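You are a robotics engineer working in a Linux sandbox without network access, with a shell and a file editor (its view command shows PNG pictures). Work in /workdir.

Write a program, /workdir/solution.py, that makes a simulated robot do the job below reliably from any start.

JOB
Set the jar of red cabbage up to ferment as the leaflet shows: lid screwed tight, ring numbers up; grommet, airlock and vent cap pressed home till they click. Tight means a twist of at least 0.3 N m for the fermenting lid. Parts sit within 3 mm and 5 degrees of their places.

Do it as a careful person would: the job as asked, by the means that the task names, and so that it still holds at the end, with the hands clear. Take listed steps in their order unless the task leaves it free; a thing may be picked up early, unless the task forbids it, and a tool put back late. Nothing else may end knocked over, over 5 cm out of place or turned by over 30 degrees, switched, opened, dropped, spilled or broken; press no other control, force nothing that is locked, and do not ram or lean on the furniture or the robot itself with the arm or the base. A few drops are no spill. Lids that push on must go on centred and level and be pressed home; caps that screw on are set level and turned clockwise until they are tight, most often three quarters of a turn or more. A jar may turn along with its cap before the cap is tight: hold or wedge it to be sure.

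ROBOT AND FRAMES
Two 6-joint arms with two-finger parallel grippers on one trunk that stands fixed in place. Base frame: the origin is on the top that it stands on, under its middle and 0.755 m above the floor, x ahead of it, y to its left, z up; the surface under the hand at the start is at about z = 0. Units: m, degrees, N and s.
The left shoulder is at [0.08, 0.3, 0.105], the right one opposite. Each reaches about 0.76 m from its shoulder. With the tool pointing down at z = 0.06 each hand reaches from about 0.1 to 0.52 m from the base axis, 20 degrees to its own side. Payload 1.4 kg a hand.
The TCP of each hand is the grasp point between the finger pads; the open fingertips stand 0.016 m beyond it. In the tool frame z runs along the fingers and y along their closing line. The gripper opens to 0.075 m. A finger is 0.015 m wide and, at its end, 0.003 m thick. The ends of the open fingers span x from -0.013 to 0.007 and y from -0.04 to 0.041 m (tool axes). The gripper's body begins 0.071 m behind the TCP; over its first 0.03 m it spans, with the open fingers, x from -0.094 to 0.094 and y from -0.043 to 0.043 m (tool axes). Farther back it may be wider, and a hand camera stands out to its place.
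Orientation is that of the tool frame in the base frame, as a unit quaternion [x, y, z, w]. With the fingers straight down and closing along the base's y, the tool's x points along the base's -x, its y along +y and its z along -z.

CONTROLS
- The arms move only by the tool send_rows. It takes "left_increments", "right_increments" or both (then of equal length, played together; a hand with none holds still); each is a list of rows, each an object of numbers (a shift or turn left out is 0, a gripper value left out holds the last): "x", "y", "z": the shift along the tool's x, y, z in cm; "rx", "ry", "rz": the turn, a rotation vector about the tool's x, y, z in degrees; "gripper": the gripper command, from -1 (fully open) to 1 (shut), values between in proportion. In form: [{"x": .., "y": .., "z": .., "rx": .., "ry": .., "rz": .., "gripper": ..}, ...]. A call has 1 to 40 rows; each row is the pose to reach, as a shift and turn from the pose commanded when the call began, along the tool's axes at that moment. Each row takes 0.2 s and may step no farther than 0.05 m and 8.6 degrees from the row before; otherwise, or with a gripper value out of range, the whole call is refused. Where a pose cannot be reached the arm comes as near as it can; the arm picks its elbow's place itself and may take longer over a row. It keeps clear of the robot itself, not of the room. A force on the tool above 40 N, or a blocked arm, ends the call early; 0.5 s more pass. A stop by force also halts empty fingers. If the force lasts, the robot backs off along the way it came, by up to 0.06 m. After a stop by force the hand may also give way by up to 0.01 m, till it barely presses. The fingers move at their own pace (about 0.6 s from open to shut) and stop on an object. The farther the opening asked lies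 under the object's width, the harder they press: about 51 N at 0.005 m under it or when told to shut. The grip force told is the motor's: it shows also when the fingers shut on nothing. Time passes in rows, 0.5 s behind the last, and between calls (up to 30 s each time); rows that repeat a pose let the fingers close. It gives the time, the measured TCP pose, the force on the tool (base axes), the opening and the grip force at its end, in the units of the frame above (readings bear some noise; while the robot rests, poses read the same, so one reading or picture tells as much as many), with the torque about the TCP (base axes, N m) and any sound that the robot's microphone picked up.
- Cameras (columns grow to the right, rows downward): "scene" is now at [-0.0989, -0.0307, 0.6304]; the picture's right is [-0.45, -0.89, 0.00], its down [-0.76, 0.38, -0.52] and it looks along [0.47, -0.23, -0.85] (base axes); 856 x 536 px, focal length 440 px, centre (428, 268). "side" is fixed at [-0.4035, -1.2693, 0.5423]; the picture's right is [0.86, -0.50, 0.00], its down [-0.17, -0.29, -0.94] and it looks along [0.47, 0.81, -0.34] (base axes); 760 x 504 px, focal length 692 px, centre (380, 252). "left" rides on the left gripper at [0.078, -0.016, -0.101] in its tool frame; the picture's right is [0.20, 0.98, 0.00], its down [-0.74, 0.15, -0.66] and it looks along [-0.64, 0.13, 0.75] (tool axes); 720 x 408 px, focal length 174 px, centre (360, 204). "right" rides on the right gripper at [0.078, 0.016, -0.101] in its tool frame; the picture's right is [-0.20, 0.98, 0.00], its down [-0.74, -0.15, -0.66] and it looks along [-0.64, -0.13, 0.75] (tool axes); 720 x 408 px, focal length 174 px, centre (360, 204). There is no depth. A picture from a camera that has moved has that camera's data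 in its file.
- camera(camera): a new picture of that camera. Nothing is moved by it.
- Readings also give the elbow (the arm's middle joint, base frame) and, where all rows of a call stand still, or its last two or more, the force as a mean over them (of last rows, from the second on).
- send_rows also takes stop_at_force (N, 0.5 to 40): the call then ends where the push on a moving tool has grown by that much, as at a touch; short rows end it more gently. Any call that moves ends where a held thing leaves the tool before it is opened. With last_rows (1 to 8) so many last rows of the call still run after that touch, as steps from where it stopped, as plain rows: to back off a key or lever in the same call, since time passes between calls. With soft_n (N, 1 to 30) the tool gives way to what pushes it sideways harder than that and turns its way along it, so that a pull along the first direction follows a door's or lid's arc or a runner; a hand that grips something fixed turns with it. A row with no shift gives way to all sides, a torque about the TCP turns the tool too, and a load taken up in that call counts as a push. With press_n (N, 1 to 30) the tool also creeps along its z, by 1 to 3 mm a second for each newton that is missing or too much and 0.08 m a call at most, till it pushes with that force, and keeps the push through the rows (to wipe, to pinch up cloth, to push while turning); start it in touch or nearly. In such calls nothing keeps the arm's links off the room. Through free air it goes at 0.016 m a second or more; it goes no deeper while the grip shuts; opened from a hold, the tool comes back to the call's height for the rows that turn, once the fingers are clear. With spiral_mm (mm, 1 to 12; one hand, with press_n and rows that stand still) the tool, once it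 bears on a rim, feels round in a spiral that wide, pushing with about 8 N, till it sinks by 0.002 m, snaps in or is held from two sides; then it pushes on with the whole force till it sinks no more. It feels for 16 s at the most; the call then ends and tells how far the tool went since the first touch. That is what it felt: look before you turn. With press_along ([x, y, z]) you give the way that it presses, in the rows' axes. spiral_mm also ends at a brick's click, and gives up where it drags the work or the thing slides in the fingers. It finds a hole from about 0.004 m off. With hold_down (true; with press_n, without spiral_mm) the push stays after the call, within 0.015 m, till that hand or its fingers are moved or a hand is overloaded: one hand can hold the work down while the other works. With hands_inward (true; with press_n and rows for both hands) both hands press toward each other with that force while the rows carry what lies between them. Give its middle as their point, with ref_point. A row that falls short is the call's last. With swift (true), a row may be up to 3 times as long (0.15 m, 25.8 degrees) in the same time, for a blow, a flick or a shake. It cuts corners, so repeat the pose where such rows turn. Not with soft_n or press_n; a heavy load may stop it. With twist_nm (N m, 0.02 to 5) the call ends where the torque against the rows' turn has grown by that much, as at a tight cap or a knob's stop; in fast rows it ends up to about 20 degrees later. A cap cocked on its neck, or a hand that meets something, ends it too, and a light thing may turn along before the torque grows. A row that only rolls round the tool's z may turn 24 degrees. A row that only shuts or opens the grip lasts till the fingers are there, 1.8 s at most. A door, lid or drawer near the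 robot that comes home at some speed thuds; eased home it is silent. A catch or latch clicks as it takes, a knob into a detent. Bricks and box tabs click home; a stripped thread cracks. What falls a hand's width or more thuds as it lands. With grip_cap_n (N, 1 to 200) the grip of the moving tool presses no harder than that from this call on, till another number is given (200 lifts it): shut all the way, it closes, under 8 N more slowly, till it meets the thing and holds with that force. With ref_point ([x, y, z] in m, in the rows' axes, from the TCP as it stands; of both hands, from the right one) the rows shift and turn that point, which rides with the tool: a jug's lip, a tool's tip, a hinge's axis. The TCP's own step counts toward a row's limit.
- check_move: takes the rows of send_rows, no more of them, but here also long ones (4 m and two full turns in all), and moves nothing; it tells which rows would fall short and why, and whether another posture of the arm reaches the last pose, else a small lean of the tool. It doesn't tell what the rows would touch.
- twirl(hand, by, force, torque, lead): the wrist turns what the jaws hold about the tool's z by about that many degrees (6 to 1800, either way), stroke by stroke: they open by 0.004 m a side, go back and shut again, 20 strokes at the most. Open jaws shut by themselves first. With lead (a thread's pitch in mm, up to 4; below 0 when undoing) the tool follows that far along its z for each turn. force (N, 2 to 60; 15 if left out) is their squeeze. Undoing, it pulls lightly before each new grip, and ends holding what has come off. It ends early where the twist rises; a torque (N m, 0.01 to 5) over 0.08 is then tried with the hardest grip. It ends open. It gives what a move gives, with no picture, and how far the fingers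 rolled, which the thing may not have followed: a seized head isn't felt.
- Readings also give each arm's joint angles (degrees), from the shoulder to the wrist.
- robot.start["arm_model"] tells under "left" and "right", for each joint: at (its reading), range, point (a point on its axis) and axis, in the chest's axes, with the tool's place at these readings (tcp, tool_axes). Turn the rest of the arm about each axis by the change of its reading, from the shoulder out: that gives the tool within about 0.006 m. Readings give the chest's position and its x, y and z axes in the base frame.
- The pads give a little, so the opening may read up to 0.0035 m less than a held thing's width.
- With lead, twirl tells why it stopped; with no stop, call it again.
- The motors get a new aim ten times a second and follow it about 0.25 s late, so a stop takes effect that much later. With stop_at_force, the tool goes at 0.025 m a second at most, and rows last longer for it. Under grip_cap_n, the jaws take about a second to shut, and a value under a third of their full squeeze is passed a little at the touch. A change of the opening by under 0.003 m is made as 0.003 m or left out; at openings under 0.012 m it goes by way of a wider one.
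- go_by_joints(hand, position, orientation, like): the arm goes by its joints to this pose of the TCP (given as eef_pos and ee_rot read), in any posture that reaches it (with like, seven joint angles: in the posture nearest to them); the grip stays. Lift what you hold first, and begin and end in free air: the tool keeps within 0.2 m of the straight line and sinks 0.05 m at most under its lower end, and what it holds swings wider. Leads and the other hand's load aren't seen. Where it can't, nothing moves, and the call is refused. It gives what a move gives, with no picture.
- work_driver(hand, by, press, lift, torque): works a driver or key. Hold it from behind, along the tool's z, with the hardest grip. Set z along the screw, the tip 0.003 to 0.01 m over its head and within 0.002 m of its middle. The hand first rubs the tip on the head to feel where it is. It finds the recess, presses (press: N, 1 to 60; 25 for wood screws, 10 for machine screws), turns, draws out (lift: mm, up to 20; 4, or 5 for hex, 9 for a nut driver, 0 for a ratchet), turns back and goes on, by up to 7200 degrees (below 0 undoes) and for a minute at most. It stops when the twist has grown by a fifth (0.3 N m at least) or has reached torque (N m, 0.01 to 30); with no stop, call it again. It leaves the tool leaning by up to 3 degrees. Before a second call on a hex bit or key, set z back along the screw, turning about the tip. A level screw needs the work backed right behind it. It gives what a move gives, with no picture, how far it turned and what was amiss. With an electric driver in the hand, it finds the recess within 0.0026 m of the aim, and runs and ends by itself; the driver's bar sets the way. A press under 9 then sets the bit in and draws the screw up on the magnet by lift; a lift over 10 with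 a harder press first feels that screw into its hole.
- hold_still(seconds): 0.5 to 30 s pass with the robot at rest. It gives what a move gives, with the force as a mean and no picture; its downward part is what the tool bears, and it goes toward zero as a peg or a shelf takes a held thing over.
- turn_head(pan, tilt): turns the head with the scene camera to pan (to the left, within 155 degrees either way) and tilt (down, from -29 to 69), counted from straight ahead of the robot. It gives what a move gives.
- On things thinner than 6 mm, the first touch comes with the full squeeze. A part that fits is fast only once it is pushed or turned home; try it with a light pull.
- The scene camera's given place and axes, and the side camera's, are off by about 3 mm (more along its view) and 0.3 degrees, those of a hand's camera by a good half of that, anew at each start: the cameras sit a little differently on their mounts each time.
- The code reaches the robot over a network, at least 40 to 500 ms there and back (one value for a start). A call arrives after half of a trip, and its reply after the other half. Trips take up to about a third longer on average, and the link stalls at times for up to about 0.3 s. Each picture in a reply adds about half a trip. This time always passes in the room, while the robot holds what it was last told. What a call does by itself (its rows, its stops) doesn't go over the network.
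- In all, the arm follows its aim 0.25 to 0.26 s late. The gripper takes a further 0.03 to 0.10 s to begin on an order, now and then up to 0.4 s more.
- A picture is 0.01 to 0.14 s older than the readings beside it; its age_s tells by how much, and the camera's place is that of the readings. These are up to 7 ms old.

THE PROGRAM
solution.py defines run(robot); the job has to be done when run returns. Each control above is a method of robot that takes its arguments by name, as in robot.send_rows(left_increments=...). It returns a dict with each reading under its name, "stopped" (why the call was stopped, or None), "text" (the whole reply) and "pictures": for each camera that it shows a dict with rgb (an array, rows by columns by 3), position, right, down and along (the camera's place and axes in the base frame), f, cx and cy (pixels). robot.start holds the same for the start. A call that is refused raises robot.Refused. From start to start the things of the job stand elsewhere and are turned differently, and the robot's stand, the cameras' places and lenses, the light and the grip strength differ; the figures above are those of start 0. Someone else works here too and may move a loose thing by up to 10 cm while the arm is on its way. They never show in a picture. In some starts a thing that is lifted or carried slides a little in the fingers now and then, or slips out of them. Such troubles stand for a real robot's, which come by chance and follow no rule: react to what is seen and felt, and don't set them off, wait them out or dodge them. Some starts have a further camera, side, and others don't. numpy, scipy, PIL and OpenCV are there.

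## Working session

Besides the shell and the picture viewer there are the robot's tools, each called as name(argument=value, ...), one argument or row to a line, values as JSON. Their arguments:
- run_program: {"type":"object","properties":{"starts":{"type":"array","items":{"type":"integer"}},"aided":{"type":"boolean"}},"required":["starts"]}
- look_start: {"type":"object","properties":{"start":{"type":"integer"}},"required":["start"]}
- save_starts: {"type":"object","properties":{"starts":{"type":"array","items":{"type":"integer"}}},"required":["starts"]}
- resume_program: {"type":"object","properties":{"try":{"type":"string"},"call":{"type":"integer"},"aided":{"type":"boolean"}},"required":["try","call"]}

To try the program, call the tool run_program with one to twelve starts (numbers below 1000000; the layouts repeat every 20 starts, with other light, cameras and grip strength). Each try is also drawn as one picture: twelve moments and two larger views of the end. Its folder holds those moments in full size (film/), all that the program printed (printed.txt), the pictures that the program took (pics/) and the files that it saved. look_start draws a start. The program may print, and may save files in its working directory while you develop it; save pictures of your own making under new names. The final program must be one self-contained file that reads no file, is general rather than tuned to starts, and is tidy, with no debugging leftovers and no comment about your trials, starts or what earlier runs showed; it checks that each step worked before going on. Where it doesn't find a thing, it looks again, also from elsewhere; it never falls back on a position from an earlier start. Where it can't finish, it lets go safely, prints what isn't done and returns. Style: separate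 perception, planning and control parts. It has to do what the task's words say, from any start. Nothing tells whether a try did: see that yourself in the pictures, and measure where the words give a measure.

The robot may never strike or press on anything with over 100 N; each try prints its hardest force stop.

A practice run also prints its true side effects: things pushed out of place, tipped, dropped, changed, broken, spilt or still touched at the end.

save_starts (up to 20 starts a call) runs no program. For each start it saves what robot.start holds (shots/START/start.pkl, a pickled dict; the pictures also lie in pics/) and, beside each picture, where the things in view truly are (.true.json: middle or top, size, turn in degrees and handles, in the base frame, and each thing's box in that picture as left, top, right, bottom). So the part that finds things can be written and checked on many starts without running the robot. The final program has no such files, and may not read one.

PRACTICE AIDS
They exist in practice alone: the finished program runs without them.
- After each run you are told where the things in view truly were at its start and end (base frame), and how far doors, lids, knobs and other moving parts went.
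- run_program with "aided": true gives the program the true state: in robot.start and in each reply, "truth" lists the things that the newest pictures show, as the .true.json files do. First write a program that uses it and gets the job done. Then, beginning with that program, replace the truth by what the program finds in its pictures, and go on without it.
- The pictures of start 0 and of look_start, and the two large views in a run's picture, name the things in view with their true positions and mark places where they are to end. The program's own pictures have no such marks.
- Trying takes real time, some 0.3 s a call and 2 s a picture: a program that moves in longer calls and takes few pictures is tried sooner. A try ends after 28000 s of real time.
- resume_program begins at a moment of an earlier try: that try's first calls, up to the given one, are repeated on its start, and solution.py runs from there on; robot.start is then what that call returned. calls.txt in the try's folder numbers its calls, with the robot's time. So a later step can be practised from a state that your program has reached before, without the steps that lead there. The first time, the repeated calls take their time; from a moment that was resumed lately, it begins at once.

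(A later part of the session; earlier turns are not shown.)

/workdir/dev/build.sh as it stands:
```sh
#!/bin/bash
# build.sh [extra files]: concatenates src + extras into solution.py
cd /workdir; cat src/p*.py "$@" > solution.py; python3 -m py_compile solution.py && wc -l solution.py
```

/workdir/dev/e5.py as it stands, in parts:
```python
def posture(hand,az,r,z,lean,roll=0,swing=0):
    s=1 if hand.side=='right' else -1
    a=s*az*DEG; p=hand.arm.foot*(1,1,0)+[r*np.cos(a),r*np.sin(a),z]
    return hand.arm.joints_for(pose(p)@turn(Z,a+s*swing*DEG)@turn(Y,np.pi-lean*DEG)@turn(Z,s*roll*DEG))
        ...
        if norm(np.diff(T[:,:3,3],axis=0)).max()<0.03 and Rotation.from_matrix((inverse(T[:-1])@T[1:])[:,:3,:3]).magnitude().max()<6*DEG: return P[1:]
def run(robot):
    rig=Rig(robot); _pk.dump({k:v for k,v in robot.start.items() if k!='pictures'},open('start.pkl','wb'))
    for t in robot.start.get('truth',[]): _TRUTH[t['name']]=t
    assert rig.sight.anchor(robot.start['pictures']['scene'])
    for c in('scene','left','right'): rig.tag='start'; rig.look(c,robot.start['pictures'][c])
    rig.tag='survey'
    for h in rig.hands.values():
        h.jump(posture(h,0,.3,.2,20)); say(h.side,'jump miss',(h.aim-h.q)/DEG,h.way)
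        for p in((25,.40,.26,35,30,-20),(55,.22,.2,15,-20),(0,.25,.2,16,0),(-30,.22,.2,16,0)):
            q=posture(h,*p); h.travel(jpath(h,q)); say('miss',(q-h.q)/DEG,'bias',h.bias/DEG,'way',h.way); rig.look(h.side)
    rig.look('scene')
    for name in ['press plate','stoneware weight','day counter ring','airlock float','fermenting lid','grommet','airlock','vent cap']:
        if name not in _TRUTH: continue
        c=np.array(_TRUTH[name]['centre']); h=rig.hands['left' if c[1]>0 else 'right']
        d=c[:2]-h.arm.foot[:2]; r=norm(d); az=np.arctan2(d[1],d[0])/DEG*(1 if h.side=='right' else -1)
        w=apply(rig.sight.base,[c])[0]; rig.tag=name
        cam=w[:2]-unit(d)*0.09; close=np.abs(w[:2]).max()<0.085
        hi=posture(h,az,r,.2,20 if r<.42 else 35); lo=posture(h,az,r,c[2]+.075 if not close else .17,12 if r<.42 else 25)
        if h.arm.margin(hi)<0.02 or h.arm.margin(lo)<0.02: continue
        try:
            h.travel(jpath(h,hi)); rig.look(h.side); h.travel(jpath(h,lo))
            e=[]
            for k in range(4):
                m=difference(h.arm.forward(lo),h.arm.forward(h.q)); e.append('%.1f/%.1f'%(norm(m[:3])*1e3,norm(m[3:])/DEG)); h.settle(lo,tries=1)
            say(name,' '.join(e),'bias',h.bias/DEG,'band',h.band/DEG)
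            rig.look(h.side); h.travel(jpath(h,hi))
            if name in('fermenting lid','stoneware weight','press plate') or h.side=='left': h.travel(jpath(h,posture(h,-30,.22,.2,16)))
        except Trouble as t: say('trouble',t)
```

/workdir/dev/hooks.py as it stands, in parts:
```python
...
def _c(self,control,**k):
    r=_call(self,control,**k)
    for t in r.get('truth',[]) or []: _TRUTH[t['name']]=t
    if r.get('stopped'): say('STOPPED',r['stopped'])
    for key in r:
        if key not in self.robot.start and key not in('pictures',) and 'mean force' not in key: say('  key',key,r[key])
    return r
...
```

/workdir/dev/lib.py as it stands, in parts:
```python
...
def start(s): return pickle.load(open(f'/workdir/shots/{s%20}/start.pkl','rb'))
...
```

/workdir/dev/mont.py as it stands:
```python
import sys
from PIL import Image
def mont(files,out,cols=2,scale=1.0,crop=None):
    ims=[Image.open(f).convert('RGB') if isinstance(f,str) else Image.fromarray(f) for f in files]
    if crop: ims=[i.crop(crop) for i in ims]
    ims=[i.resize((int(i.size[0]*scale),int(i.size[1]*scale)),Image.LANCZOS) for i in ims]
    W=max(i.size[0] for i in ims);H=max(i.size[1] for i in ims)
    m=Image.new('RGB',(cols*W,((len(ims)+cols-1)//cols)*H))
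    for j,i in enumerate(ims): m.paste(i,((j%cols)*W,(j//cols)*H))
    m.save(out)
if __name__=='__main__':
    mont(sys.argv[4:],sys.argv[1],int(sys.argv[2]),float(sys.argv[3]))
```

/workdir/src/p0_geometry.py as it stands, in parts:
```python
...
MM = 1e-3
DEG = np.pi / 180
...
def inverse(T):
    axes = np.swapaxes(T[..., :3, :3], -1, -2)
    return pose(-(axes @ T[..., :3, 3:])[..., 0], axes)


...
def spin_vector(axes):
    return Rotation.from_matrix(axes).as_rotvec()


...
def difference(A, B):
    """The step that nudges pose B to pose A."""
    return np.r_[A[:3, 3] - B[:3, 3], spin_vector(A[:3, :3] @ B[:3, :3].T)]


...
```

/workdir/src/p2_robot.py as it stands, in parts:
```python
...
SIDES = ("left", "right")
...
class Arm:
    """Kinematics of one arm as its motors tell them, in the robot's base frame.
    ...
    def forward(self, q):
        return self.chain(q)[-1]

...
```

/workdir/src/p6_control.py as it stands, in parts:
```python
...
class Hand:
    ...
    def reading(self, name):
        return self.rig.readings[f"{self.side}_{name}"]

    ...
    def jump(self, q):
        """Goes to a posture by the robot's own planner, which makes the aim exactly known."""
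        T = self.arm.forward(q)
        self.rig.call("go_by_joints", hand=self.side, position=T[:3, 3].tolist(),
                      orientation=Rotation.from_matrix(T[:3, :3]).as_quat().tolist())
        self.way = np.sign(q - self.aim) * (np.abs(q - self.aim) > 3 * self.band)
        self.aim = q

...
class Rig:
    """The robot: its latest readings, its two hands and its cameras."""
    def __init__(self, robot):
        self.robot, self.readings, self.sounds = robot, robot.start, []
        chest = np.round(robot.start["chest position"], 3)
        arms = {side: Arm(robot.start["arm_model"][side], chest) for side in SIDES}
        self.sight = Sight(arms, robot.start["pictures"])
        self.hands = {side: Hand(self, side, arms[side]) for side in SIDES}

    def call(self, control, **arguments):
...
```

```bash
cd /workdir; cat runs/009_start0/log.txt
```

```text
pic 0 scene start fit 0.92 t=0
pic 1 left start fit 0.91 t=0
pic 2 right start fit 0.67 t=0
left jump miss [ 0.22 -0.47  1.22 -0.6   0.42  0.06] [ 0. -1.  1. -1.  0.  0.]
  key left joints allow a turn about the tool's z of [170.0, -70.0]
miss [-0.05 -0.01 -0.33  0.15  0.08  0.07] bias [-0.05 -0.01 -0.33  0.15  0.08  0.07] way [-1.  1. -1. -1.  1. -1.]
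  key taken 
pic 3 left survey fit 0.96 t=4
  key left joints allow a turn about the tool's z of [110.0, -150.0]
miss [-0.17  0.2   0.28 -0.1   0.24 -0.22] bias [-0.22  0.19 -0.05  0.05  0.32 -0.15] way [-1. -1.  1.  1. -1.  1.]
  key taken 
pic 4 left survey fit 0.80 t=10
  key left joints allow a turn about the tool's z of [130.0, -120.0]
miss [ 0.91 -0.1  -0.28  0.25 -0.33  0.63] bias [ 0.69  0.09 -0.33  0.31 -0.01  0.48] way [ 1.  1. -1. -1. -1. -1.]
  key taken 
pic 5 left survey fit 0.93 t=14
  key left joints allow a turn about the tool's z of [120.0, -130.0]
miss [-0.83 -0.17  0.68 -0.53  0.11 -0.86] bias [-0.14 -0.09  0.36 -0.23  0.11  0.05] way [ 1. -1.  1.  1. -1.  1.]
  key taken 
pic 6 left survey fit 1.00 t=17
right jump miss [-0.14 -0.18  0.86 -0.64 -0.38 -0.33] [-0. -1.  1. -1. -0. -0.]
  key right joints allow a turn about the tool's z of [70.0, -170.0]
miss [-0.29  0.6  -0.92 -0.1   0.09 -0.23] bias [-0.29  0.6  -0.92 -0.1   0.09 -0.23] way [ 1.  1. -1. -1. -1.  1.]
  key taken 
pic 7 right survey fit 0.96 t=21
  key right joints allow a turn about the tool's z of [150.0, -100.0]
miss [ 0.62 -0.47  0.82  0.19 -0.42  0.56] bias [ 0.34  0.14 -0.1   0.1  -0.33  0.33] way [ 1. -1.  1.  1.  1. -1.]
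  key taken 
pic 8 right survey fit 0.85 t=27
  key right joints allow a turn about the tool's z of [120.0, -120.0]
miss [-0.47  0.1  -0.54  0.18  0.34 -0.31] bias [-0.13  0.24 -0.64  0.28  0.01  0.02] way [-1.  1. -1. -1.  1.  1.]
  key taken 
pic 9 right survey fit 0.95 t=31
  key right joints allow a turn about the tool's z of [130.0, -130.0]
miss [ 0.44  0.14  0.27 -0.29 -0.39  0.4 ] bias [ 0.31  0.37 -0.37  0.13 -0.38  0.22] way [-1. -1.  1.  1.  1. -1.]
  key taken 
pic 10 right survey fit 0.90 t=34
  key taken 
pic 11 scene survey fit 0.91 t=34
  key left joints allow a turn about the tool's z of [120.0, -120.0]
  key taken 
pic 12 left press plate fit 0.86 t=40
  key left joints allow a turn about the tool's z of [120.0, -120.0]
  key left joints allow a turn about the tool's z of [120.0, -120.0]
  key left joints allow a turn about the tool's z of [120.0, -120.0]
  key left joints allow a turn about the tool's z of [120.0, -120.0]
  key left joints allow a turn about the tool's z of [120.0, -120.0]
press plate 0.8/0.5 3.1/0.8 1.8/0.1 1.7/0.3 bias [-0.28  0.02 -0.34  0.22 -0.03 -0.15] band [0.17 0.39 0.66 0.44 0.25 0.29]
  key taken 
pic 13 left press plate fit 0.77 t=48
  key left joints allow a turn about the tool's z of [120.0, -120.0]
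  key left joints allow a turn about the tool's z of [130.0, -130.0]
  key right joints allow a turn about the tool's z of [120.0, -120.0]
  key taken 
pic 14 right stoneware weight fit 0.91 t=59
  key right joints allow a turn about the tool's z of [120.0, -120.0]
  key right joints allow a turn about the tool's z of [120.0, -120.0]
  key right joints allow a turn about the tool's z of [120.0, -120.0]
  key right joints allow a turn about the tool's z of [120.0, -120.0]
  key right joints allow a turn about the tool's z of [120.0, -120.0]
stoneware weight 3.1/0.9 1.9/0.3 1.9/0.6 2.0/0.3 bias [-0.25  0.   -0.13  0.06  0.14 -0.19] band [0.19 0.44 0.53 0.27 0.35 0.24]
  key taken 
pic 15 right stoneware weight fit 0.81 t=66
  key right joints allow a turn about the tool's z of [120.0, -120.0]
  key right joints allow a turn about the tool's z of [130.0, -130.0]
  key right joints allow a turn about the tool's z of [120.0, -120.0]
  key taken 
pic 16 right day counter ring fit 0.94 t=75
  key right joints allow a turn about the tool's z of [120.0, -120.0]
  key right joints allow a turn about the tool's z of [120.0, -120.0]
  key right joints allow a turn about the tool's z of [120.0, -120.0]
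  key right joints allow a turn about the tool's z of [120.0, -120.0]
  key right joints allow a turn about the tool's z of [120.0, -120.0]
day counter ring 2.4/0.4 2.5/0.4 2.0/0.2 2.1/0.4 bias [ 0.15  0.3  -0.36  0.07 -0.12  0.06] band [0.18 0.57 0.47 0.3  0.25 0.24]
  key taken 
pic 17 right day counter ring fit 0.73 t=83
  key right joints allow a turn about the tool's z of [120.0, -120.0]
  key right joints allow a turn about the tool's z of [120.0, -120.0]
  key taken 
pic 18 right airlock float fit 0.96 t=88
  key right joints allow a turn about the tool's z of [110.0, -120.0]
  key right joints allow a turn about the tool's z of [120.0, -120.0]
  key right joints allow a turn about the tool's z of [120.0, -120.0]
  key right joints allow a turn about the tool's z of [120.0, -120.0]
  key right joints allow a turn about the tool's z of [120.0, -120.0]
airlock float 4.5/1.1 0.5/0.5 1.0/0.4 0.9/0.5 bias [-0.07 -0.17 -0.08  0.25  0.06 -0.36] band [0.34 0.33 0.58 0.37 0.25 0.33]
  key taken 
pic 19 right airlock float fit 0.91 t=96
  key right joints allow a turn about the tool's z of [120.0, -120.0]
  key left joints allow a turn about the tool's z of [120.0, -120.0]
  key taken 
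pic 20 left fermenting lid fit 0.91 t=102
  key left joints allow a turn about the tool's z of [120.0, -120.0]
  key left joints allow a turn about the tool's z of [120.0, -120.0]
  key left joints allow a turn about the tool's z of [120.0, -120.0]
  key left joints allow a turn about the tool's z of [120.0, -120.0]
  key left joints allow a turn about the tool's z of [120.0, -120.0]
fermenting lid 5.4/0.5 1.1/0.4 1.3/0.5 2.5/0.2 bias [ 0.01  0.17 -0.47  0.08 -0.14  0.23] band [0.23 0.52 0.42 0.3  0.35 0.28]
  key taken 
pic 21 left fermenting lid fit 0.89 t=109
  key left joints allow a turn about the tool's z of [120.0, -120.0]
  key left joints allow a turn about the tool's z of [130.0, -130.0]
  key right joints allow a turn about the tool's z of [130.0, -130.0]
  key taken 
pic 22 right grommet fit 0.83 t=118
  key right joints allow a turn about the tool's z of [130.0, -120.0]
  key right joints allow a turn about the tool's z of [120.0, -130.0]
  key right joints allow a turn about the tool's z of [120.0, -130.0]
  key right joints allow a turn about the tool's z of [120.0, -130.0]
  key right joints allow a turn about the tool's z of [130.0, -120.0]
grommet 1.1/0.6 1.2/0.2 0.5/0.2 0.5/0.2 bias [-0.09 -0.45  0.44 -0.16  0.11 -0.09] band [0.14 0.42 0.6  0.28 0.26 0.25]
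  key taken 
pic 23 right grommet fit 0.85 t=126
  key right joints allow a turn about the tool's z of [130.0, -130.0]
  key right joints allow a turn about the tool's z of [120.0, -120.0]
  key taken 
pic 24 right airlock fit 0.00 t=134
  key right joints allow a turn about the tool's z of [120.0, -120.0]
  key right joints allow a turn about the tool's z of [120.0, -120.0]
  key right joints allow a turn about the tool's z of [120.0, -120.0]
  key right joints allow a turn about the tool's z of [120.0, -120.0]
  key right joints allow a turn about the tool's z of [120.0, -120.0]
airlock 1.2/0.4 2.2/0.2 1.3/0.2 0.3/0.1 bias [ 0.1   0.17 -0.19  0.09 -0.03  0.01] band [0.16 0.42 0.54 0.33 0.28 0.26]
  key taken 
pic 25 right airlock fit 0.00 t=142
  key right joints allow a turn about the tool's z of [120.0, -120.0]
  key right joints allow a turn about the tool's z of [120.0, -120.0]
  key taken 
pic 26 right vent cap fit 0.96 t=149
  key right joints allow a turn about the tool's z of [120.0, -120.0]
  key right joints allow a turn about the tool's z of [120.0, -120.0]
  key right joints allow a turn about the tool's z of [120.0, -120.0]
  key right joints allow a turn about the tool's z of [120.0, -120.0]
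  key right joints allow a turn about the tool's z of [120.0, -120.0]
vent cap 3.0/0.4 2.2/0.2 2.2/0.2 4.4/0.2 bias [ 0.13 -0.15 -0.38  0.11 -0.2   0.1 ] band [0.21 0.56 0.56 0.3  0.26 0.23]
  key taken 
pic 27 right vent cap fit 0.90 t=156
  key right joints allow a turn about the tool's z of [120.0, -120.0]
```

```bash
cd /workdir; sed -i "s/and 'mean force' not in key:/and 'mean force' not in key and 'joints allow' not in key and key!='taken':/" dev/hooks.py
python3 - <<'E'
s=open('/workdir/dev/e5.py').read()
head=s[:s.index('def run(robot)')]
open('/workdir/dev/e_common.py','w').write(head)
E
cat > dev/e6.py <<'E'
def run(robot):
    rig=Rig(robot); L,R=rig.hands['left'],rig.hands['right']; D=[]
    q0={L:posture(L,0,.3,.2,25),R:posture(R,0,.4,.17,30)}
    for h in (L,R): h.jump(q0[h])
    def both(tag,dl,dr):
        k={}
        for h,d in((L,dl),(R,dr)):
            aims=q0[h]+np.array(d)[:,None]*np.ones(6)*DEG
            st=inverse(h.arm.forward(h.aim))@h.arm.forward(aims); h.aim=aims[-1]
            k[h.side+'_increments']=[dict(zip(("x","y","z","rx","ry","rz"),r)) for r in np.c_[st[:,:3,3]*100,spin_vector(st[:,:3,:3])/DEG].tolist()]
        rig.call('send_rows',**k); D.append((tag,dl[-1],dr[-1],(L.q-q0[L])/DEG,(R.q-q0[R])/DEG,rig.readings['clock']))
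    both('init',[-2,-1,-1,-1],[-2,-1,-1,-1]); both('h',[-1],[-1]); both('h',[-1]*5,[-1]*5)
    for a in list(np.arange(-.9,.5,.1))+list(np.arange(.4,-1.5,-.1)): both('stair',[a],[a])
    both('h',[a]*5,[a]*5)
    for a in (0,.3,.9,-.5,1.,-.4,1.4,-1): both('step',[a],[a]); both('h',[a],[a])
    for a,b in((-1,1),(1,-1),(-1,.5),(.5,-.8)):
        both('ramp',list(np.linspace(a,b,10)),list(np.linspace(a,b,10))); both('h',[b],[b])
    for rep in range(2):
      for s in(1,-1):
        both('away',[2*s]*2,[2*s]*2)
        amp=np.linspace(1.4,0.2,12)*(-1)**np.arange(12)*(-1)**rep
        both('dither',list(amp)+[0],list(amp)+[0])
        both('away',[2*s]*2,[2*s]*2)
        amp=np.repeat(np.linspace(1,0.25,8)*(-1)**np.arange(8),2)*(-1)**rep
        both('dither2',list(amp)+[0],list(amp)+[0])
    _pk.dump(D,open('D.pkl','wb'))
E
dev/build.sh dev/hooks.py dev/e_common.py dev/e6.py
```

```text
821 solution.py
```

run_program(
  starts=[0],
)

```text
start 0: the program crashed; ended at 81 s after 64 calls; force stops 0; side effects: none; picture: runs/010_start0/film.png
truly, at the start (base frame, m): press plate middle [0.163, 0.039, 0.029], turned 141.0 degrees; stoneware weight middle [0.359, -0.071, 0.028], turned 69.0 degrees; day counter ring middle [0.288, -0.486, 0.015], turned 140.0 degrees; airlock float middle [0.201, -0.357, 0.026], turned -103.0 degrees; fermenting lid middle [0.305, 0.135, 0.037], turned -39.0 degrees; grommet middle [0.221, -0.143, 0.021], turned 6.0 degrees; airlock middle [0.246, -0.627, 0.016], turned -76.0 degrees; vent cap middle [0.426, -0.2, 0.015], turned -26.0 degrees; jar of red cabbage middle [0.3, -0.17, 0.075], turned -90.0 degrees; fermenting board middle [0.3, -0.17, 0.019], turned -90.0 degrees; candlestick middle [0.648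, 0.203, 0.07], turned -88.0 degrees; dinner candle middle [0.647, 0.204, 0.238], turned 97.0 degrees; candlestick middle [0.685, 0.363, 0.07], turned -95.0 degrees; dinner candle middle [0.684, 0.365, 0.238], turned 89.0 degrees; leaflet middle [0.665, -0.1, 0.133], turned -90.0 degrees; serving turntable middle [0.58, -0.618, 0.022], turned to -0.0 degrees (shut 0.0, open 360.0)
truly, at the end (base frame, m): press plate middle [0.163, 0.039, 0.029], turned 141.0 degrees; stoneware weight middle [0.359, -0.071, 0.028], turned 69.0 degrees; day counter ring middle [0.288, -0.486, 0.015], turned 140.0 degrees; airlock float middle [0.201, -0.357, 0.026], turned -103.0 degrees; fermenting lid middle [0.305, 0.135, 0.037], turned -39.0 degrees; grommet middle [0.221, -0.143, 0.021], turned 6.0 degrees; airlock middle [0.246, -0.627, 0.016], turned -76.0 degrees; vent cap middle [0.426, -0.2, 0.015], turned -26.0 degrees; jar of red cabbage middle [0.3, -0.17, 0.075], turned -90.0 degrees; fermenting board middle [0.3, -0.17, 0.019], turned -90.0 degrees; leaflet middle [0.665, -0.1, 0.133], turned -90.0 degrees; dinner candle middle [0.647, 0.204, 0.238], turned 97.0 degrees; dinner candle middle [0.684, 0.365, 0.238], turned 89.0 degrees; candlestick middle [0.648, 0.203, 0.07], turned -88.0 degrees; serving turntable middle [0.58, -0.618, 0.022], turned to -0.0 degrees (shut 0.0, open 360.0); candlestick middle [0.685, 0.363, 0.07], turned -95.0 degrees
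truly, parts that move: serving turntable turns from 0 (shut) to 360 (open) degrees: -0 at the start, -0 to -0 on the way, -0 at the end
Traceback (most recent call last):
  File "solution.py", line 746, in call
    reply = getattr(self.robot, control)(**arguments)
Refused: row 1 steps farther than a row can; nothing moved

During handling of the above exception, another exception occurred:

Traceback (most recent call last):
  File "solution.py", line 815, in run
    both('away',[2*s]*2,[2*s]*2)
    ~~~~^^^^^^^^^^^^^^^^^^^^^^^^
  File "solution.py", line 806, in both
    rig.call('send_rows',**k); D.append((tag,dl[-1],dr[-1],(L.q-q0[L])/DEG,(R.q-q0[R])/DEG,rig.readings['clock']))
    ~~~~~~~~^^^^^^^^^^^^^^^^^
  File "solution.py", line 769, in _c
    r=_call(self,control,**k)
  File "solution.py", line 748, in call
    raise Trouble(f"{control} was refused: {refusal}")
<run_path>.Trouble: send_rows was refused: row 1 steps farther than a row can; nothing moved
```

```bash
cd /workdir; python3 -c "
import pickle,numpy as np,glob
np.set_printoptions(linewidth=200,precision=2,suppress=True,formatter={'float':lambda x:'%5.2f'%x})
for t,a,b,l,r,c in pickle.load(open(sorted(glob.glob('runs/*/D.pkl'))[-1],'rb')): print('%-7s%5.2f'%(t,a),str(l)[1:-1],'|',str(r)[1:-1])
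"
```

```text
Traceback (most recent call last):
  File "<string>", line 4, in <module>
    for t,a,b,l,r,c in pickle.load(open(sorted(glob.glob('runs/*/D.pkl'))[-1],'rb')): print('%-7s%5.2f'%(t,a),str(l)[1:-1],'|',str(r)[1:-1])
        ^^^^^^^^^^^
ValueError: not enough values to unpack (expected 6, got 5)
```

```bash
cd /workdir; sed -i "s/rig.readings\['clock'\]))$/rig.readings['clock'])); _pk.dump(D,open('D.pkl','wb'))/; s/both('away',\[2\*s\]\*2,\[2\*s\]\*2)/both('away',[s,1.2*s],[s,1.2*s])/; s/np.linspace(1.4,0.2,12)/np.linspace(1.3,0.2,12)/" dev/e6.py; dev/build.sh dev/hooks.py dev/e_common.py dev/e6.py
```

```text
821 solution.py
```

run_program(
  starts=[0],
  aided=true,
)

```text
start 0: the program ran to its end; ended at 122 s after 79 calls; force stops 0; side effects: none; picture: runs/011_start0/film.png
truly, at the start (base frame, m): press plate middle [0.163, 0.039, 0.029], turned 141.0 degrees; stoneware weight middle [0.359, -0.071, 0.028], turned 69.0 degrees; day counter ring middle [0.288, -0.486, 0.015], turned 140.0 degrees; airlock float middle [0.201, -0.357, 0.026], turned -103.0 degrees; fermenting lid middle [0.305, 0.135, 0.037], turned -39.0 degrees; grommet middle [0.221, -0.143, 0.021], turned 6.0 degrees; airlock middle [0.246, -0.627, 0.016], turned -76.0 degrees; vent cap middle [0.426, -0.2, 0.015], turned -26.0 degrees; jar of red cabbage middle [0.3, -0.17, 0.075], turned -90.0 degrees; fermenting board middle [0.3, -0.17, 0.019], turned -90.0 degrees; candlestick middle [0.648, 0.203, 0.07], turned -88.0 degrees; dinner candle middle [0.647, 0.204, 0.238], turned 97.0 degrees; candlestick middle [0.685, 0.363, 0.07], turned -95.0 degrees; dinner candle middle [0.684, 0.365, 0.238], turned 89.0 degrees; leaflet middle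 [0.665, -0.1, 0.133], turned -90.0 degrees; serving turntable middle [0.58, -0.618, 0.022], turned to -0.0 degrees (shut 0.0, open 360.0)
truly, at the end (base frame, m): press plate middle [0.163, 0.039, 0.029], turned 141.0 degrees; stoneware weight middle [0.359, -0.071, 0.028], turned 69.0 degrees; day counter ring middle [0.288, -0.486, 0.015], turned 140.0 degrees; airlock float middle [0.201, -0.357, 0.026], turned -103.0 degrees; fermenting lid middle [0.305, 0.135, 0.037], turned -39.0 degrees; grommet middle [0.221, -0.143, 0.021], turned 6.0 degrees; airlock middle [0.246, -0.627, 0.016], turned -76.0 degrees; vent cap middle [0.426, -0.2, 0.015], turned -26.0 degrees; jar of red cabbage middle [0.3, -0.17, 0.075], turned -90.0 degrees; fermenting board middle [0.3, -0.17, 0.019], turned -90.0 degrees; leaflet middle [0.665, -0.1, 0.133], turned -90.0 degrees; dinner candle middle [0.647, 0.204, 0.238], turned 97.0 degrees; dinner candle middle [0.684, 0.365, 0.238], turned 89.0 degrees; candlestick middle [0.648, 0.203, 0.07], turned -88.0 degrees; serving turntable middle [0.58, -0.618, 0.022], turned to -0.0 degrees (shut 0.0, open 360.0); candlestick middle [0.685, 0.363, 0.07], turned -95.0 degrees
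truly, parts that move: serving turntable turns from 0 (shut) to 360 (open) degrees: -0 at the start, -0 to -0 on the way, -0 at the end
```

```bash
cd /workdir; python3 -c "
import pickle,numpy as np,glob
np.set_printoptions(linewidth=200,precision=2,suppress=True,formatter={'float':lambda x:'%5.2f'%x})
for t,a,b,l,r,c in pickle.load(open(sorted(glob.glob('runs/*/D.pkl'))[-1],'rb')): print('%-7s%5.2f'%(t,a),str(l)[1:-1],'|',str(r)[1:-1])
"
```

```text
init   -1.00 -0.79 -1.26 -0.78 -1.10 -1.10 -0.94 | -1.34 -0.72 -1.06 -0.88 -0.91 -1.25
h      -1.00 -0.79 -1.26 -0.78 -1.10 -1.10 -0.94 | -1.34 -0.72 -1.06 -0.88 -0.91 -1.25
h      -1.00 -0.79 -1.27 -0.75 -1.12 -1.10 -0.94 | -1.34 -0.71 -1.09 -0.86 -0.91 -1.25
stair  -0.90 -0.90 -1.20 -0.80 -1.03 -0.94 -1.02 | -1.10 -0.67 -1.11 -0.76 -1.01 -1.15
stair  -0.80 -0.73 -1.21 -0.74 -0.98 -1.02 -0.87 | -1.05 -0.72 -1.08 -0.74 -0.79 -1.16
stair  -0.70 -0.64 -1.20 -0.70 -1.03 -1.06 -0.79 | -1.05 -0.74 -1.01 -0.79 -0.71 -1.02
stair  -0.60 -0.69 -1.22 -0.52 -1.03 -1.07 -0.72 | -0.93 -0.71 -0.98 -0.74 -0.63 -1.00
stair  -0.50 -0.77 -0.84 -0.56 -0.90 -0.62 -0.56 | -0.82 -0.72 -0.87 -0.58 -0.73 -0.79
stair  -0.40 -0.62 -0.82 -0.51 -0.86 -0.66 -0.54 | -0.67 -0.69 -0.89 -0.59 -0.59 -0.60
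stair  -0.30 -0.53 -0.68 -0.34 -0.81 -0.51 -0.30 | -0.61 -0.59 -0.70 -0.41 -0.48 -0.63
stair  -0.20 -0.64 -0.65 -0.22 -0.73 -0.35 -0.37 | -0.35 -0.54 -0.75 -0.29 -0.62 -0.41
stair  -0.10 -0.27 -0.62  0.21 -0.72 -0.38 -0.12 | -0.38 -0.57 -0.42 -0.45 -0.13 -0.42
stair  -0.00 -0.18 -0.61  0.22 -0.63 -0.17 -0.10 | -0.27 -0.44 -0.28 -0.25 -0.16 -0.43
stair   0.10 -0.16 -0.12  0.24 -0.08 -0.07 -0.06 | -0.12 -0.17 -0.27 -0.04 -0.08 -0.02
stair   0.20  0.01 -0.09  0.26 -0.13 -0.14  0.09 | -0.02 -0.28 -0.11 -0.21 -0.05  0.21
stair   0.30 -0.08 -0.10  0.32 -0.17  0.26 -0.03 |  0.35 -0.01 -0.16  0.16 -0.25  0.16
stair   0.40 -0.04 -0.12  0.44 -0.14  0.24  0.01 |  0.31  0.26 -0.26  0.35  0.07  0.33
stair   0.40  0.05 -0.12  0.47 -0.17  0.07  0.18 |  0.28  0.26 -0.24  0.32  0.08  0.30
stair   0.30  0.03 -0.13  0.50 -0.19  0.07  0.16 |  0.32  0.26 -0.27  0.35 -0.07  0.41
stair   0.20 -0.08 -0.12  0.47 -0.16  0.10  0.18 |  0.19  0.24 -0.21  0.32 -0.01  0.30
stair   0.10 -0.01 -0.12  0.44 -0.14 -0.05  0.22 |  0.19  0.15 -0.09  0.14 -0.13  0.28
stair   0.00 -0.08 -0.08  0.43 -0.17  0.10  0.18 |  0.06  0.18 -0.17  0.19 -0.09  0.28
stair  -0.10 -0.03 -0.07  0.37 -0.12 -0.04  0.20 |  0.03  0.21 -0.27  0.27 -0.08  0.25
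stair  -0.20 -0.15 -0.08  0.33 -0.08 -0.12  0.18 |  0.07  0.18 -0.19 -0.01 -0.24  0.36
stair  -0.30 -0.28 -0.12  0.24 -0.19 -0.07  0.06 | -0.01  0.18 -0.19 -0.01 -0.17  0.18
stair  -0.40 -0.24 -0.08 -0.00 -0.10 -0.17 -0.05 | -0.10  0.13 -0.36 -0.04 -0.20 -0.03
stair  -0.50 -0.19 -0.16 -0.19 -0.20 -0.53 -0.08 | -0.18  0.17 -0.57 -0.09 -0.32 -0.39
stair  -0.60 -0.19 -0.12 -0.27 -0.15 -0.53 -0.08 | -0.25  0.17 -0.57 -0.10 -0.29 -0.44
stair  -0.70 -0.53 -0.14 -0.43 -0.32 -0.35 -0.49 | -0.40  0.21 -0.57 -0.24 -0.35 -0.49
stair  -0.80 -0.60 -0.17 -0.48 -0.23 -0.52 -0.71 | -0.57 -0.08 -0.75 -0.76 -0.40 -0.56
stair  -0.90 -0.52 -0.19 -0.55 -0.28 -0.69 -0.57 | -0.69 -0.02 -0.85 -0.71 -0.44 -0.70
stair  -1.00 -0.77 -0.59 -0.61 -0.64 -0.65 -0.93 | -0.69 -0.18 -0.72 -0.80 -0.69 -0.65
stair  -1.10 -0.87 -0.54 -0.74 -0.56 -0.97 -0.99 | -0.85 -0.22 -1.04 -0.80 -0.82 -0.85
stair  -1.20 -0.94 -0.54 -1.08 -0.58 -0.94 -1.05 | -1.06 -0.23 -1.08 -0.76 -0.71 -1.03
stair  -1.30 -1.20 -0.65 -1.05 -0.76 -1.03 -1.33 | -1.19 -0.70 -1.00 -1.32 -0.77 -1.06
stair  -1.40 -1.31 -0.60 -1.27 -0.82 -1.01 -1.32 | -1.26 -0.68 -1.08 -1.25 -0.87 -1.04
h      -1.40 -1.33 -0.57 -1.35 -0.77 -1.00 -1.34 | -1.28 -0.65 -1.20 -1.17 -0.86 -1.05
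step    0.00 -0.20 -0.32 -1.03 -0.25 -0.61 -0.23 | -0.13 -0.54 -0.86 -0.40 -0.37 -0.24
h       0.00 -0.20 -0.33 -1.00 -0.27 -0.61 -0.23 | -0.12 -0.52 -0.56 -0.39 -0.38 -0.22
step    0.30 -0.05 -0.23  0.05 -0.23  0.16 -0.13 |  0.03  0.12 -0.44 -0.17  0.01 -0.08
h       0.30  0.06 -0.13  0.09 -0.14  0.11 -0.03 |  0.08 -0.00  0.04 -0.31 -0.01 -0.04
step    0.90  0.84  0.45  0.36  0.54  0.38  0.69 |  0.43  0.62  0.18  0.60  0.68  0.60
h       0.90  0.84  0.55  0.26  0.64  0.38  0.69 |  0.44  0.62  0.18  0.60  0.68  0.61
step   -0.50 -0.24  0.47 -0.12  0.29 -0.21 -0.41 | -0.28  0.68 -0.70  0.36 -0.00 -0.16
h      -0.50 -0.24  0.46 -0.12  0.29 -0.21 -0.41 | -0.36  0.59 -0.63  0.25  0.04 -0.23
step    1.00  0.58  0.40  1.11  0.52  0.81  0.62 |  0.60  0.60  0.82  0.55  0.63  0.64
h       1.00  0.58  0.40  1.14  0.49  0.81  0.62 |  0.62  0.67  0.99  0.57  0.63  0.66
step   -0.40  0.14 -0.17  1.08 -0.28 -0.31  0.19 | -0.09  0.56  0.76 -0.28  0.12  0.06
h      -0.40  0.19 -0.12  0.88 -0.24 -0.46  0.33 | -0.15  0.59  0.68 -0.23  0.16  0.01
step    1.40  0.85  0.48  1.30  0.82  0.98  1.28 |  1.33  0.60  1.43  0.55  0.72  1.03
h       1.40  0.98  0.60  1.61  0.75  1.09  1.19 |  1.34  0.65  1.40  0.63  0.69  1.16
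step   -1.00 -0.44 -0.78  0.08 -0.43 -0.67 -0.71 | -0.29 -0.10  0.48 -1.24 -0.88 -0.41
h      -1.00 -0.44 -0.75  0.03 -0.41 -0.67 -0.71 | -0.42 -0.05  0.23 -1.05 -0.84 -0.41
ramp    1.00  0.84  0.85  0.21  0.75  0.46  0.93 |  0.80  0.39  0.78  0.34  0.34  0.65
h       1.00  0.86  0.85  0.24  0.72  0.45  0.95 |  0.81  0.36  0.83  0.31  0.34  0.66
ramp   -1.00 -0.80 -0.30 -0.44 -0.50 -0.37 -0.65 | -0.88 -0.44 -0.29 -0.60 -0.30 -0.60
h      -1.00 -0.80 -0.40 -0.35 -0.61 -0.37 -0.65 | -0.89 -0.41 -0.35 -0.57 -0.29 -0.62
ramp    0.50  0.18  0.22 -0.03 -0.01  0.24  0.35 |  0.00  0.22  0.00  0.23  0.19  0.17
h       0.50  0.20  0.21  0.03 -0.06  0.23  0.37 |  0.02  0.20  0.03  0.23  0.18  0.18
ramp   -0.80 -0.32 -0.01 -0.40 -0.36 -0.67 -0.35 | -0.71 -0.27 -0.04 -0.43 -0.22 -0.65
h      -0.80 -0.36 -0.25 -0.50 -0.61 -0.62 -0.51 | -0.72 -0.27 -0.07 -0.41 -0.21 -0.66
away    1.20  0.77  0.37  0.96  0.59  0.75  0.69 |  0.92  0.47  0.64  0.86  0.60  0.95
dither  0.00  0.19 -0.21  0.35 -0.09 -0.14 -0.08 |  0.03  0.12  0.13 -0.05  0.01 -0.08
away    1.20  0.78  0.97  0.78  0.75  1.07  0.87 |  0.95  0.79  1.10  1.02  0.82  1.03
dither2 0.00  0.10 -0.02 -0.25  0.55  0.07  0.11 |  0.23  0.55 -0.86  0.66 -0.20  0.06
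away   -1.20 -0.79 -0.17 -1.26 -0.19 -0.90 -0.89 | -0.78 -0.20 -1.18 -0.43 -0.87 -0.78
dither  0.00  0.12  0.22  0.11 -0.04 -0.16  0.08 |  0.17  0.22 -0.01 -0.01  0.03  0.18
away   -1.20 -1.09 -0.74 -0.52 -0.82 -0.45 -0.96 | -0.82 -0.86 -0.52 -0.94 -0.73 -0.79
dither2 0.00  0.14 -0.24 -0.14  0.32 -0.15 -0.01 | -0.04  0.18  0.27  0.12 -0.03 -0.29
away    1.20  1.10  0.81  0.55  1.02  0.95  1.17 |  0.94  0.69  0.67  0.87  0.62  0.85
dither  0.00  0.27  0.31  0.26 -0.28 -0.16  0.47 | -0.06  0.51 -0.56  0.40 -0.08 -0.08
away    1.20  1.09  0.91  0.74  0.48  0.75  1.01 |  0.71  0.89  0.31  0.88  0.95  0.71
dither2 0.00 -0.07 -0.19  0.16 -0.04  0.17 -0.15 | -0.02 -0.28  0.62 -0.35  0.09  0.12
away   -1.20 -0.78 -0.51 -0.58 -0.75 -0.90 -0.87 | -1.01 -0.49 -0.26 -1.06 -0.63 -0.95
dither  0.00 -0.12  0.37  0.11 -0.08 -0.11  0.09 |  0.05  0.10 -0.30  0.40 -0.02  0.04
away   -1.20 -1.15 -0.11 -1.19 -0.68 -0.54 -1.04 | -1.24  0.08 -1.77  0.10 -0.63 -1.18
dither2 0.00  0.04 -0.02 -0.02  0.23  0.14 -0.16 |  0.16 -0.20  0.13  0.15 -0.05  0.03
```

```bash
cd /workdir; cat > dev/e6.py <<'E'
def run(robot):
    rig=Rig(robot); L,R=rig.hands['left'],rig.hands['right']; D=[]
    q0={L:posture(L,0,.3,.2,25),R:posture(R,0,.4,.17,30)}
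    for h in (L,R): h.jump(q0[h])
    rng=np.random.default_rng(0); sg=np.array([1,1,-1,1,1,1])
    def both(tag,d):
        k={}; g=rng.uniform(-.5,.5,6)*DEG
        for h in (L,R):
            aims=q0[h]+g+np.array(d)[:,None]*sg*DEG
            st=inverse(h.arm.forward(h.aim))@h.arm.forward(aims); h.aim=aims[-1]
            k[h.side+'_increments']=[dict(zip(("x","y","z","rx","ry","rz"),r)) for r in np.c_[st[:,:3,3]*100,spin_vector(st[:,:3,:3])/DEG].tolist()]
        rig.call('send_rows',**k); D.append((tag,[(h.q-q0[h]-g)/DEG*sg for h in(L,R)],[h.q/DEG for h in (L,R)],[h.reading('joint angles') for h in (L,R)])); _pk.dump(D,open('D.pkl','wb'))
    for tag,p in (('A',[-2,-2,-2,0,0]),('B',[-2,-2,0]),('C',[-2,-2,-1.5,-1,-.5,0]),('D',[-2,-2,-2,.3,-.4]),('E',[-2,-2,-2,0,0,-.4])):
        for i in range(11): both(tag,p)
E
dev/build.sh dev/hooks.py dev/e_common.py dev/e6.py
```

```text
809 solution.py
```

run_program(
  starts=[0],
  aided=true,
)

```text
start 0: the program ran to its end; ended at 108 s after 57 calls; force stops 0; side effects: none; picture: runs/012_start0/film.png
truly, at the start (base frame, m): press plate middle [0.163, 0.039, 0.029], turned 141.0 degrees; stoneware weight middle [0.359, -0.071, 0.028], turned 69.0 degrees; day counter ring middle [0.288, -0.486, 0.015], turned 140.0 degrees; airlock float middle [0.201, -0.357, 0.026], turned -103.0 degrees; fermenting lid middle [0.305, 0.135, 0.037], turned -39.0 degrees; grommet middle [0.221, -0.143, 0.021], turned 6.0 degrees; airlock middle [0.246, -0.627, 0.016], turned -76.0 degrees; vent cap middle [0.426, -0.2, 0.015], turned -26.0 degrees; jar of red cabbage middle [0.3, -0.17, 0.075], turned -90.0 degrees; fermenting board middle [0.3, -0.17, 0.019], turned -90.0 degrees; candlestick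 middle [0.648, 0.203, 0.07], turned -88.0 degrees; dinner candle middle [0.647, 0.204, 0.238], turned 97.0 degrees; candlestick middle [0.685, 0.363, 0.07], turned -95.0 degrees; dinner candle middle [0.684, 0.365, 0.238], turned 89.0 degrees; leaflet middle [0.665, -0.1, 0.133], turned -90.0 degrees; serving turntable middle [0.58, -0.618, 0.022], turned to -0.0 degrees (shut 0.0, open 360.0)
truly, at the end (base frame, m): press plate middle [0.163, 0.039, 0.029], turned 141.0 degrees; stoneware weight middle [0.359, -0.071, 0.028], turned 69.0 degrees; day counter ring middle [0.288, -0.486, 0.015], turned 140.0 degrees; airlock float middle [0.201, -0.357, 0.026], turned -103.0 degrees; fermenting lid middle [0.305, 0.135, 0.037], turned -39.0 degrees; grommet middle [0.221, -0.143, 0.021], turned 6.0 degrees; airlock middle [0.246, -0.627, 0.016], turned -76.0 degrees; vent cap middle [0.426, -0.2, 0.015], turned -26.0 degrees; jar of red cabbage middle [0.3, -0.17, 0.075], turned -90.0 degrees; fermenting board middle [0.3, -0.17, 0.019], turned -90.0 degrees; leaflet middle [0.665, -0.1, 0.133], turned -90.0 degrees; dinner candle middle [0.647, 0.204, 0.238], turned 97.0 degrees; dinner candle middle [0.684, 0.365, 0.238], turned 89.0 degrees; candlestick middle [0.648, 0.203, 0.07], turned -88.0 degrees; serving turntable middle [0.58, -0.618, 0.022], turned to -0.0 degrees (shut 0.0, open 360.0); candlestick middle [0.685, 0.363, 0.07], turned -95.0 degrees
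truly, parts that move: serving turntable turns from 0 (shut) to 360 (open) degrees: -0 at the start, -0 to -0 on the way, -0 at the end
```

```bash
cd /workdir; python3 -c "
import pickle,numpy as np,glob
np.set_printoptions(linewidth=200,precision=2,suppress=True,formatter={'float':lambda x:'%5.2f'%x})
D=pickle.load(open(sorted(glob.glob('runs/*/D.pkl'))[-1],'rb'))
Q=np.array([np.r_[tuple(d[2])] for d in D]); J=np.array([np.r_[tuple(np.array(x)[[0,1,3,4,5,6]] for x in d[3])] for d in D])*[-1,1,1,1,1,-1,1,1,1,1,-1,1]
n=Q-J; n-=n.mean(0); print('noise',n.std(0))
E=np.array([np.r_[tuple(d[1])] for d in D]); E2=E-n*np.tile([1,1,-1,1,1,1],2)
for t in 'ABCDE':
    i=[k for k,d in enumerate(D) if d[0]==t][1:]; print(t,'mean',E[i].mean(0),'\n   std',E[i].std(0),'\n  std2',E2[i].std(0))
print(E2[1:11])
"
```

```text
noise [ 0.04  0.06  0.07  0.06  0.07  0.06  0.03  0.06  0.09  0.08  0.05  0.06]
A mean [-0.34 -0.31 -0.58 -0.32 -0.33 -0.19 -0.25 -0.58 -0.47 -0.22 -0.38 -0.22] 
   std [ 0.18  0.17  0.34  0.22  0.09  0.14  0.12  0.19  0.20  0.06  0.12  0.13] 
  std2 [ 0.18  0.18  0.34  0.22  0.08  0.17  0.11  0.21  0.21  0.06  0.13  0.14]
B mean [-0.16 -0.54 -1.07 -0.66 -0.50 -0.08 -0.23 -0.55 -0.64 -0.40 -0.49 -0.19] 
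   std [ 0.17  0.34  0.32  0.26  0.11  0.17  0.12  0.10  0.35  0.21  0.16  0.14] 
  std2 [ 0.19  0.31  0.29  0.24  0.13  0.17  0.11  0.11  0.38  0.23  0.11  0.14]
C mean [-0.26 -0.32 -0.53 -0.39 -0.45 -0.23 -0.20 -0.57 -0.64 -0.52 -0.52 -0.25] 
   std [ 0.14  0.19  0.23  0.15  0.17  0.10  0.13  0.18  0.22  0.21  0.14  0.12] 
  std2 [ 0.15  0.19  0.22  0.14  0.16  0.12  0.13  0.19  0.22  0.18  0.10  0.14]
D mean [-0.58 -0.53 -0.72 -0.36 -0.35 -0.52 -0.66 -0.77 -0.69 -0.36 -0.39 -0.59] 
   std [ 0.15  0.15  0.28  0.22  0.14  0.18  0.18  0.17  0.27  0.21  0.13  0.15] 
  std2 [ 0.16  0.16  0.27  0.23  0.15  0.19  0.18  0.17  0.25  0.18  0.12  0.15]
E mean [-0.56 -0.58 -0.74 -0.36 -0.42 -0.40 -0.41 -0.78 -0.93 -0.58 -0.51 -0.45] 
   std [ 0.18  0.20  0.32  0.17  0.10  0.16  0.21  0.30  0.52  0.34  0.20  0.23] 
  std2 [ 0.18  0.21  0.31  0.14  0.09  0.18  0.21  0.28  0.47  0.31  0.17  0.25]
[[-0.01 -0.12 -0.34 -0.23 -0.33  0.11 -0.01 -0.86 -0.82 -0.37 -0.51  0.09]
 [-0.46 -0.62 -0.95 -0.47 -0.27 -0.43 -0.16 -0.37 -0.43 -0.21 -0.46 -0.35]
 [-0.10 -0.31 -0.35 -0.12 -0.48 -0.04 -0.20 -0.56 -0.44 -0.26 -0.36 -0.26]
 [-0.61 -0.37 -0.48 -0.18 -0.19 -0.34 -0.22 -0.42 -0.47 -0.31 -0.18 -0.36]
 [-0.19 -0.38 -0.94 -0.72 -0.43 -0.20 -0.29 -0.82 -0.73 -0.15 -0.32 -0.32]
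 [-0.28 -0.38 -0.54 -0.26 -0.38 -0.11 -0.29 -0.72 -0.63 -0.29 -0.36 -0.13]
 [-0.29 -0.33 -0.39 -0.19 -0.24 -0.11 -0.40 -0.67 -0.47 -0.22 -0.42 -0.13]
 [-0.48  0.08  0.01 -0.04 -0.29 -0.35 -0.19 -0.27 -0.08 -0.17 -0.57 -0.17]
 [-0.24 -0.24 -0.43 -0.19 -0.34 -0.24 -0.34 -0.89 -0.61 -0.23 -0.22 -0.26]
 [-0.50 -0.49 -1.19 -0.68 -0.31 -0.46 -0.41 -0.53 -0.27 -0.21 -0.59 -0.38]]
```

```bash
cd /workdir; cat > dev/t7.py <<'E'
from lib import *
np.set_printoptions(linewidth=200,precision=2,suppress=True,formatter={'float':lambda x:'%5.2f'%x})
D=pickle.load(open('runs/012_start0/D.pkl','rb')); st=start(0); sg=np.array([1,1,-1,1,1,1])
rng=np.random.default_rng(0); G=np.array([rng.uniform(-.5,.5,6) for d in D])
for k,h in enumerate(SIDES):
    a=Arm(st['arm_model'][h],np.array([0,0,.105]))
    Q=np.array([d[2][k] for d in D])*DEG; E=np.array([d[1][k] for d in D])*sg*DEG
    C=np.array([difference(a.forward(q),a.forward(q-e)) for q,e in zip(Q,E)])/np.repeat([MM,DEG],3)
    R=E.copy()/DEG
    for t in 'ABCDE':
        i=[k for k,d in enumerate(D) if d[0]==t][1:]; print(h,t,C[i].mean(0),C[i].std(0)); R[i]-=R[i].mean(0)
    ok=[k for k in range(len(D)) if k%11]
    print(np.corrcoef(R[ok].T)); 
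    A=np.c_[G,np.roll(G,1,0)][ok]; x=np.linalg.lstsq(A,R[ok],rcond=None)[0]; print(x.T,R[ok].std(0),(R[ok]-A@x).std(0))
E
python3 dev/t7.py; head -c 600 runs/012_start0/calls.txt
```

```text
left A [-0.90 -2.89 -1.19 -0.38 -0.05 -0.31] [ 0.62  0.88  0.87  0.08  0.06  0.06]
left B [-1.35 -2.36 -2.38 -0.49 -0.12 -0.30] [ 1.29  0.77  0.94  0.07  0.15  0.11]
left C [-0.48 -2.86 -0.84 -0.51 -0.17 -0.24] [ 0.82  0.45  0.50  0.14  0.10  0.10]
left D [-1.51 -4.44 -0.83 -0.53 -0.18 -0.26] [ 0.61  0.77  0.95  0.12  0.12  0.10]
left E [-1.69 -4.42 -0.72 -0.55 -0.20 -0.37] [ 0.79  0.89  0.70  0.10  0.07  0.10]
[[ 1.00  0.21 -0.09 -0.06 -0.64  0.76]
 [ 0.21  1.00 -0.79  0.36 -0.08  0.14]
 [-0.09 -0.79  1.00 -0.79 -0.03  0.06]
 [-0.06  0.36 -0.79  1.00  0.01 -0.25]
 [-0.64 -0.08 -0.03  0.01  1.00 -0.41]
 [ 0.76  0.14  0.06 -0.25 -0.41  1.00]]
[[ 0.20  0.14 -0.04 -0.03  0.12 -0.10 -0.02 -0.08  0.16 -0.07 -0.08  0.15]
 [-0.12  0.10  0.01  0.22 -0.03 -0.23 -0.06 -0.07  0.15  0.06 -0.05  0.10]
 [ 0.17 -0.09 -0.03 -0.09 -0.05  0.28  0.17  0.09 -0.18 -0.03  0.02 -0.09]
 [-0.04  0.01  0.08 -0.09  0.09 -0.11 -0.10 -0.03  0.06 -0.03  0.10  0.03]
 [-0.07 -0.09 -0.01 -0.05 -0.16  0.04  0.04 -0.02 -0.07  0.03  0.10  0.02]
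 [ 0.10  0.13 -0.05 -0.04  0.06 -0.05  0.08  0.03 -0.01 -0.12 -0.13  0.12]] [ 0.16  0.22  0.30  0.21  0.13  0.15] [ 0.13  0.20  0.28  0.19  0.10  0.13]
right A [-1.38 -3.00  1.45 -0.44 -0.33 -0.25] [ 0.88  0.92  0.46  0.10  0.08  0.12]
right B [-1.18 -3.16  0.56 -0.52 -0.32 -0.30] [ 0.91  0.63  1.33  0.13  0.17  0.11]
right C [-0.72 -3.12  0.82 -0.58 -0.45 -0.25] [ 0.59  0.85  0.65  0.13  0.13  0.09]
right D [-1.84 -6.17  1.58 -0.63 -0.43 -0.34] [ 0.61  1.17  0.92  0.11  0.10  0.08]
right E [-1.73 -4.68  0.63 -0.66 -0.44 -0.28] [ 1.02  1.20  1.17  0.11  0.12  0.11]
[[ 1.00 -0.14  0.14 -0.16 -0.62  0.79]
 [-0.14  1.00 -0.79  0.48 -0.06 -0.25]
 [ 0.14 -0.79  1.00 -0.83  0.01  0.25]
 [-0.16  0.48 -0.83  1.00 -0.02 -0.25]
 [-0.62 -0.06  0.01 -0.02  1.00 -0.48]
 [ 0.79 -0.25  0.25 -0.25 -0.48  1.00]]
[[-0.05  0.00  0.14  0.21  0.08 -0.08  0.01 -0.09  0.11 -0.03  0.05  0.01]
 [ 0.12  0.19 -0.03 -0.19 -0.18  0.06 -0.01  0.01 -0.24 -0.04  0.09 -0.09]
 [-0.14 -0.20  0.20  0.04  0.18 -0.29  0.07 -0.08  0.42  0.20  0.02  0.15]
 [ 0.04  0.04 -0.12  0.02 -0.13  0.17 -0.02  0.11 -0.24 -0.31 -0.11 -0.06]
 [ 0.06 -0.08 -0.04 -0.10  0.17  0.06 -0.08 -0.00  0.04  0.03  0.10  0.13]
 [-0.05  0.03  0.06  0.09  0.12 -0.08 -0.04 -0.06  0.11 -0.03  0.12  0.02]] [ 0.16  0.20  0.33  0.22  0.15  0.16] [ 0.13  0.17  0.28  0.18  0.13  0.15]
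1 1.3 s go_by_joints
2 2.6 s go_by_joints
3 4.5 s send_rows
4 6.4 s send_rows
5 8.3 s send_rows
6 10.2 s send_rows
7 12.1 s send_rows
8 14.1 s send_rows
9 15.9 s send_rows
10 17.8 s send_rows
11 19.7 s send_rows
12 21.6 s send_rows
13 23.5 s send_rows
14 25.0 s send_rows
15 26.6 s send_rows
16 28.1 s send_rows
17 29.6 s send_rows
18 31.1 s send_rows
19 32.6 s send_rows
20 34.1 s send_rows
21 35.6 s send_rows
22 37.3 s send_rows
23 38.8 s send_rows
24 40.3 s send_rows
25 42.4 s send_rows
26 44.5 s send_rows
27 46.6 s send_rows
28 48.7 s send_rows
29 50.8 s send_rows
30 52.9 s send_rows
31 55.0 
```

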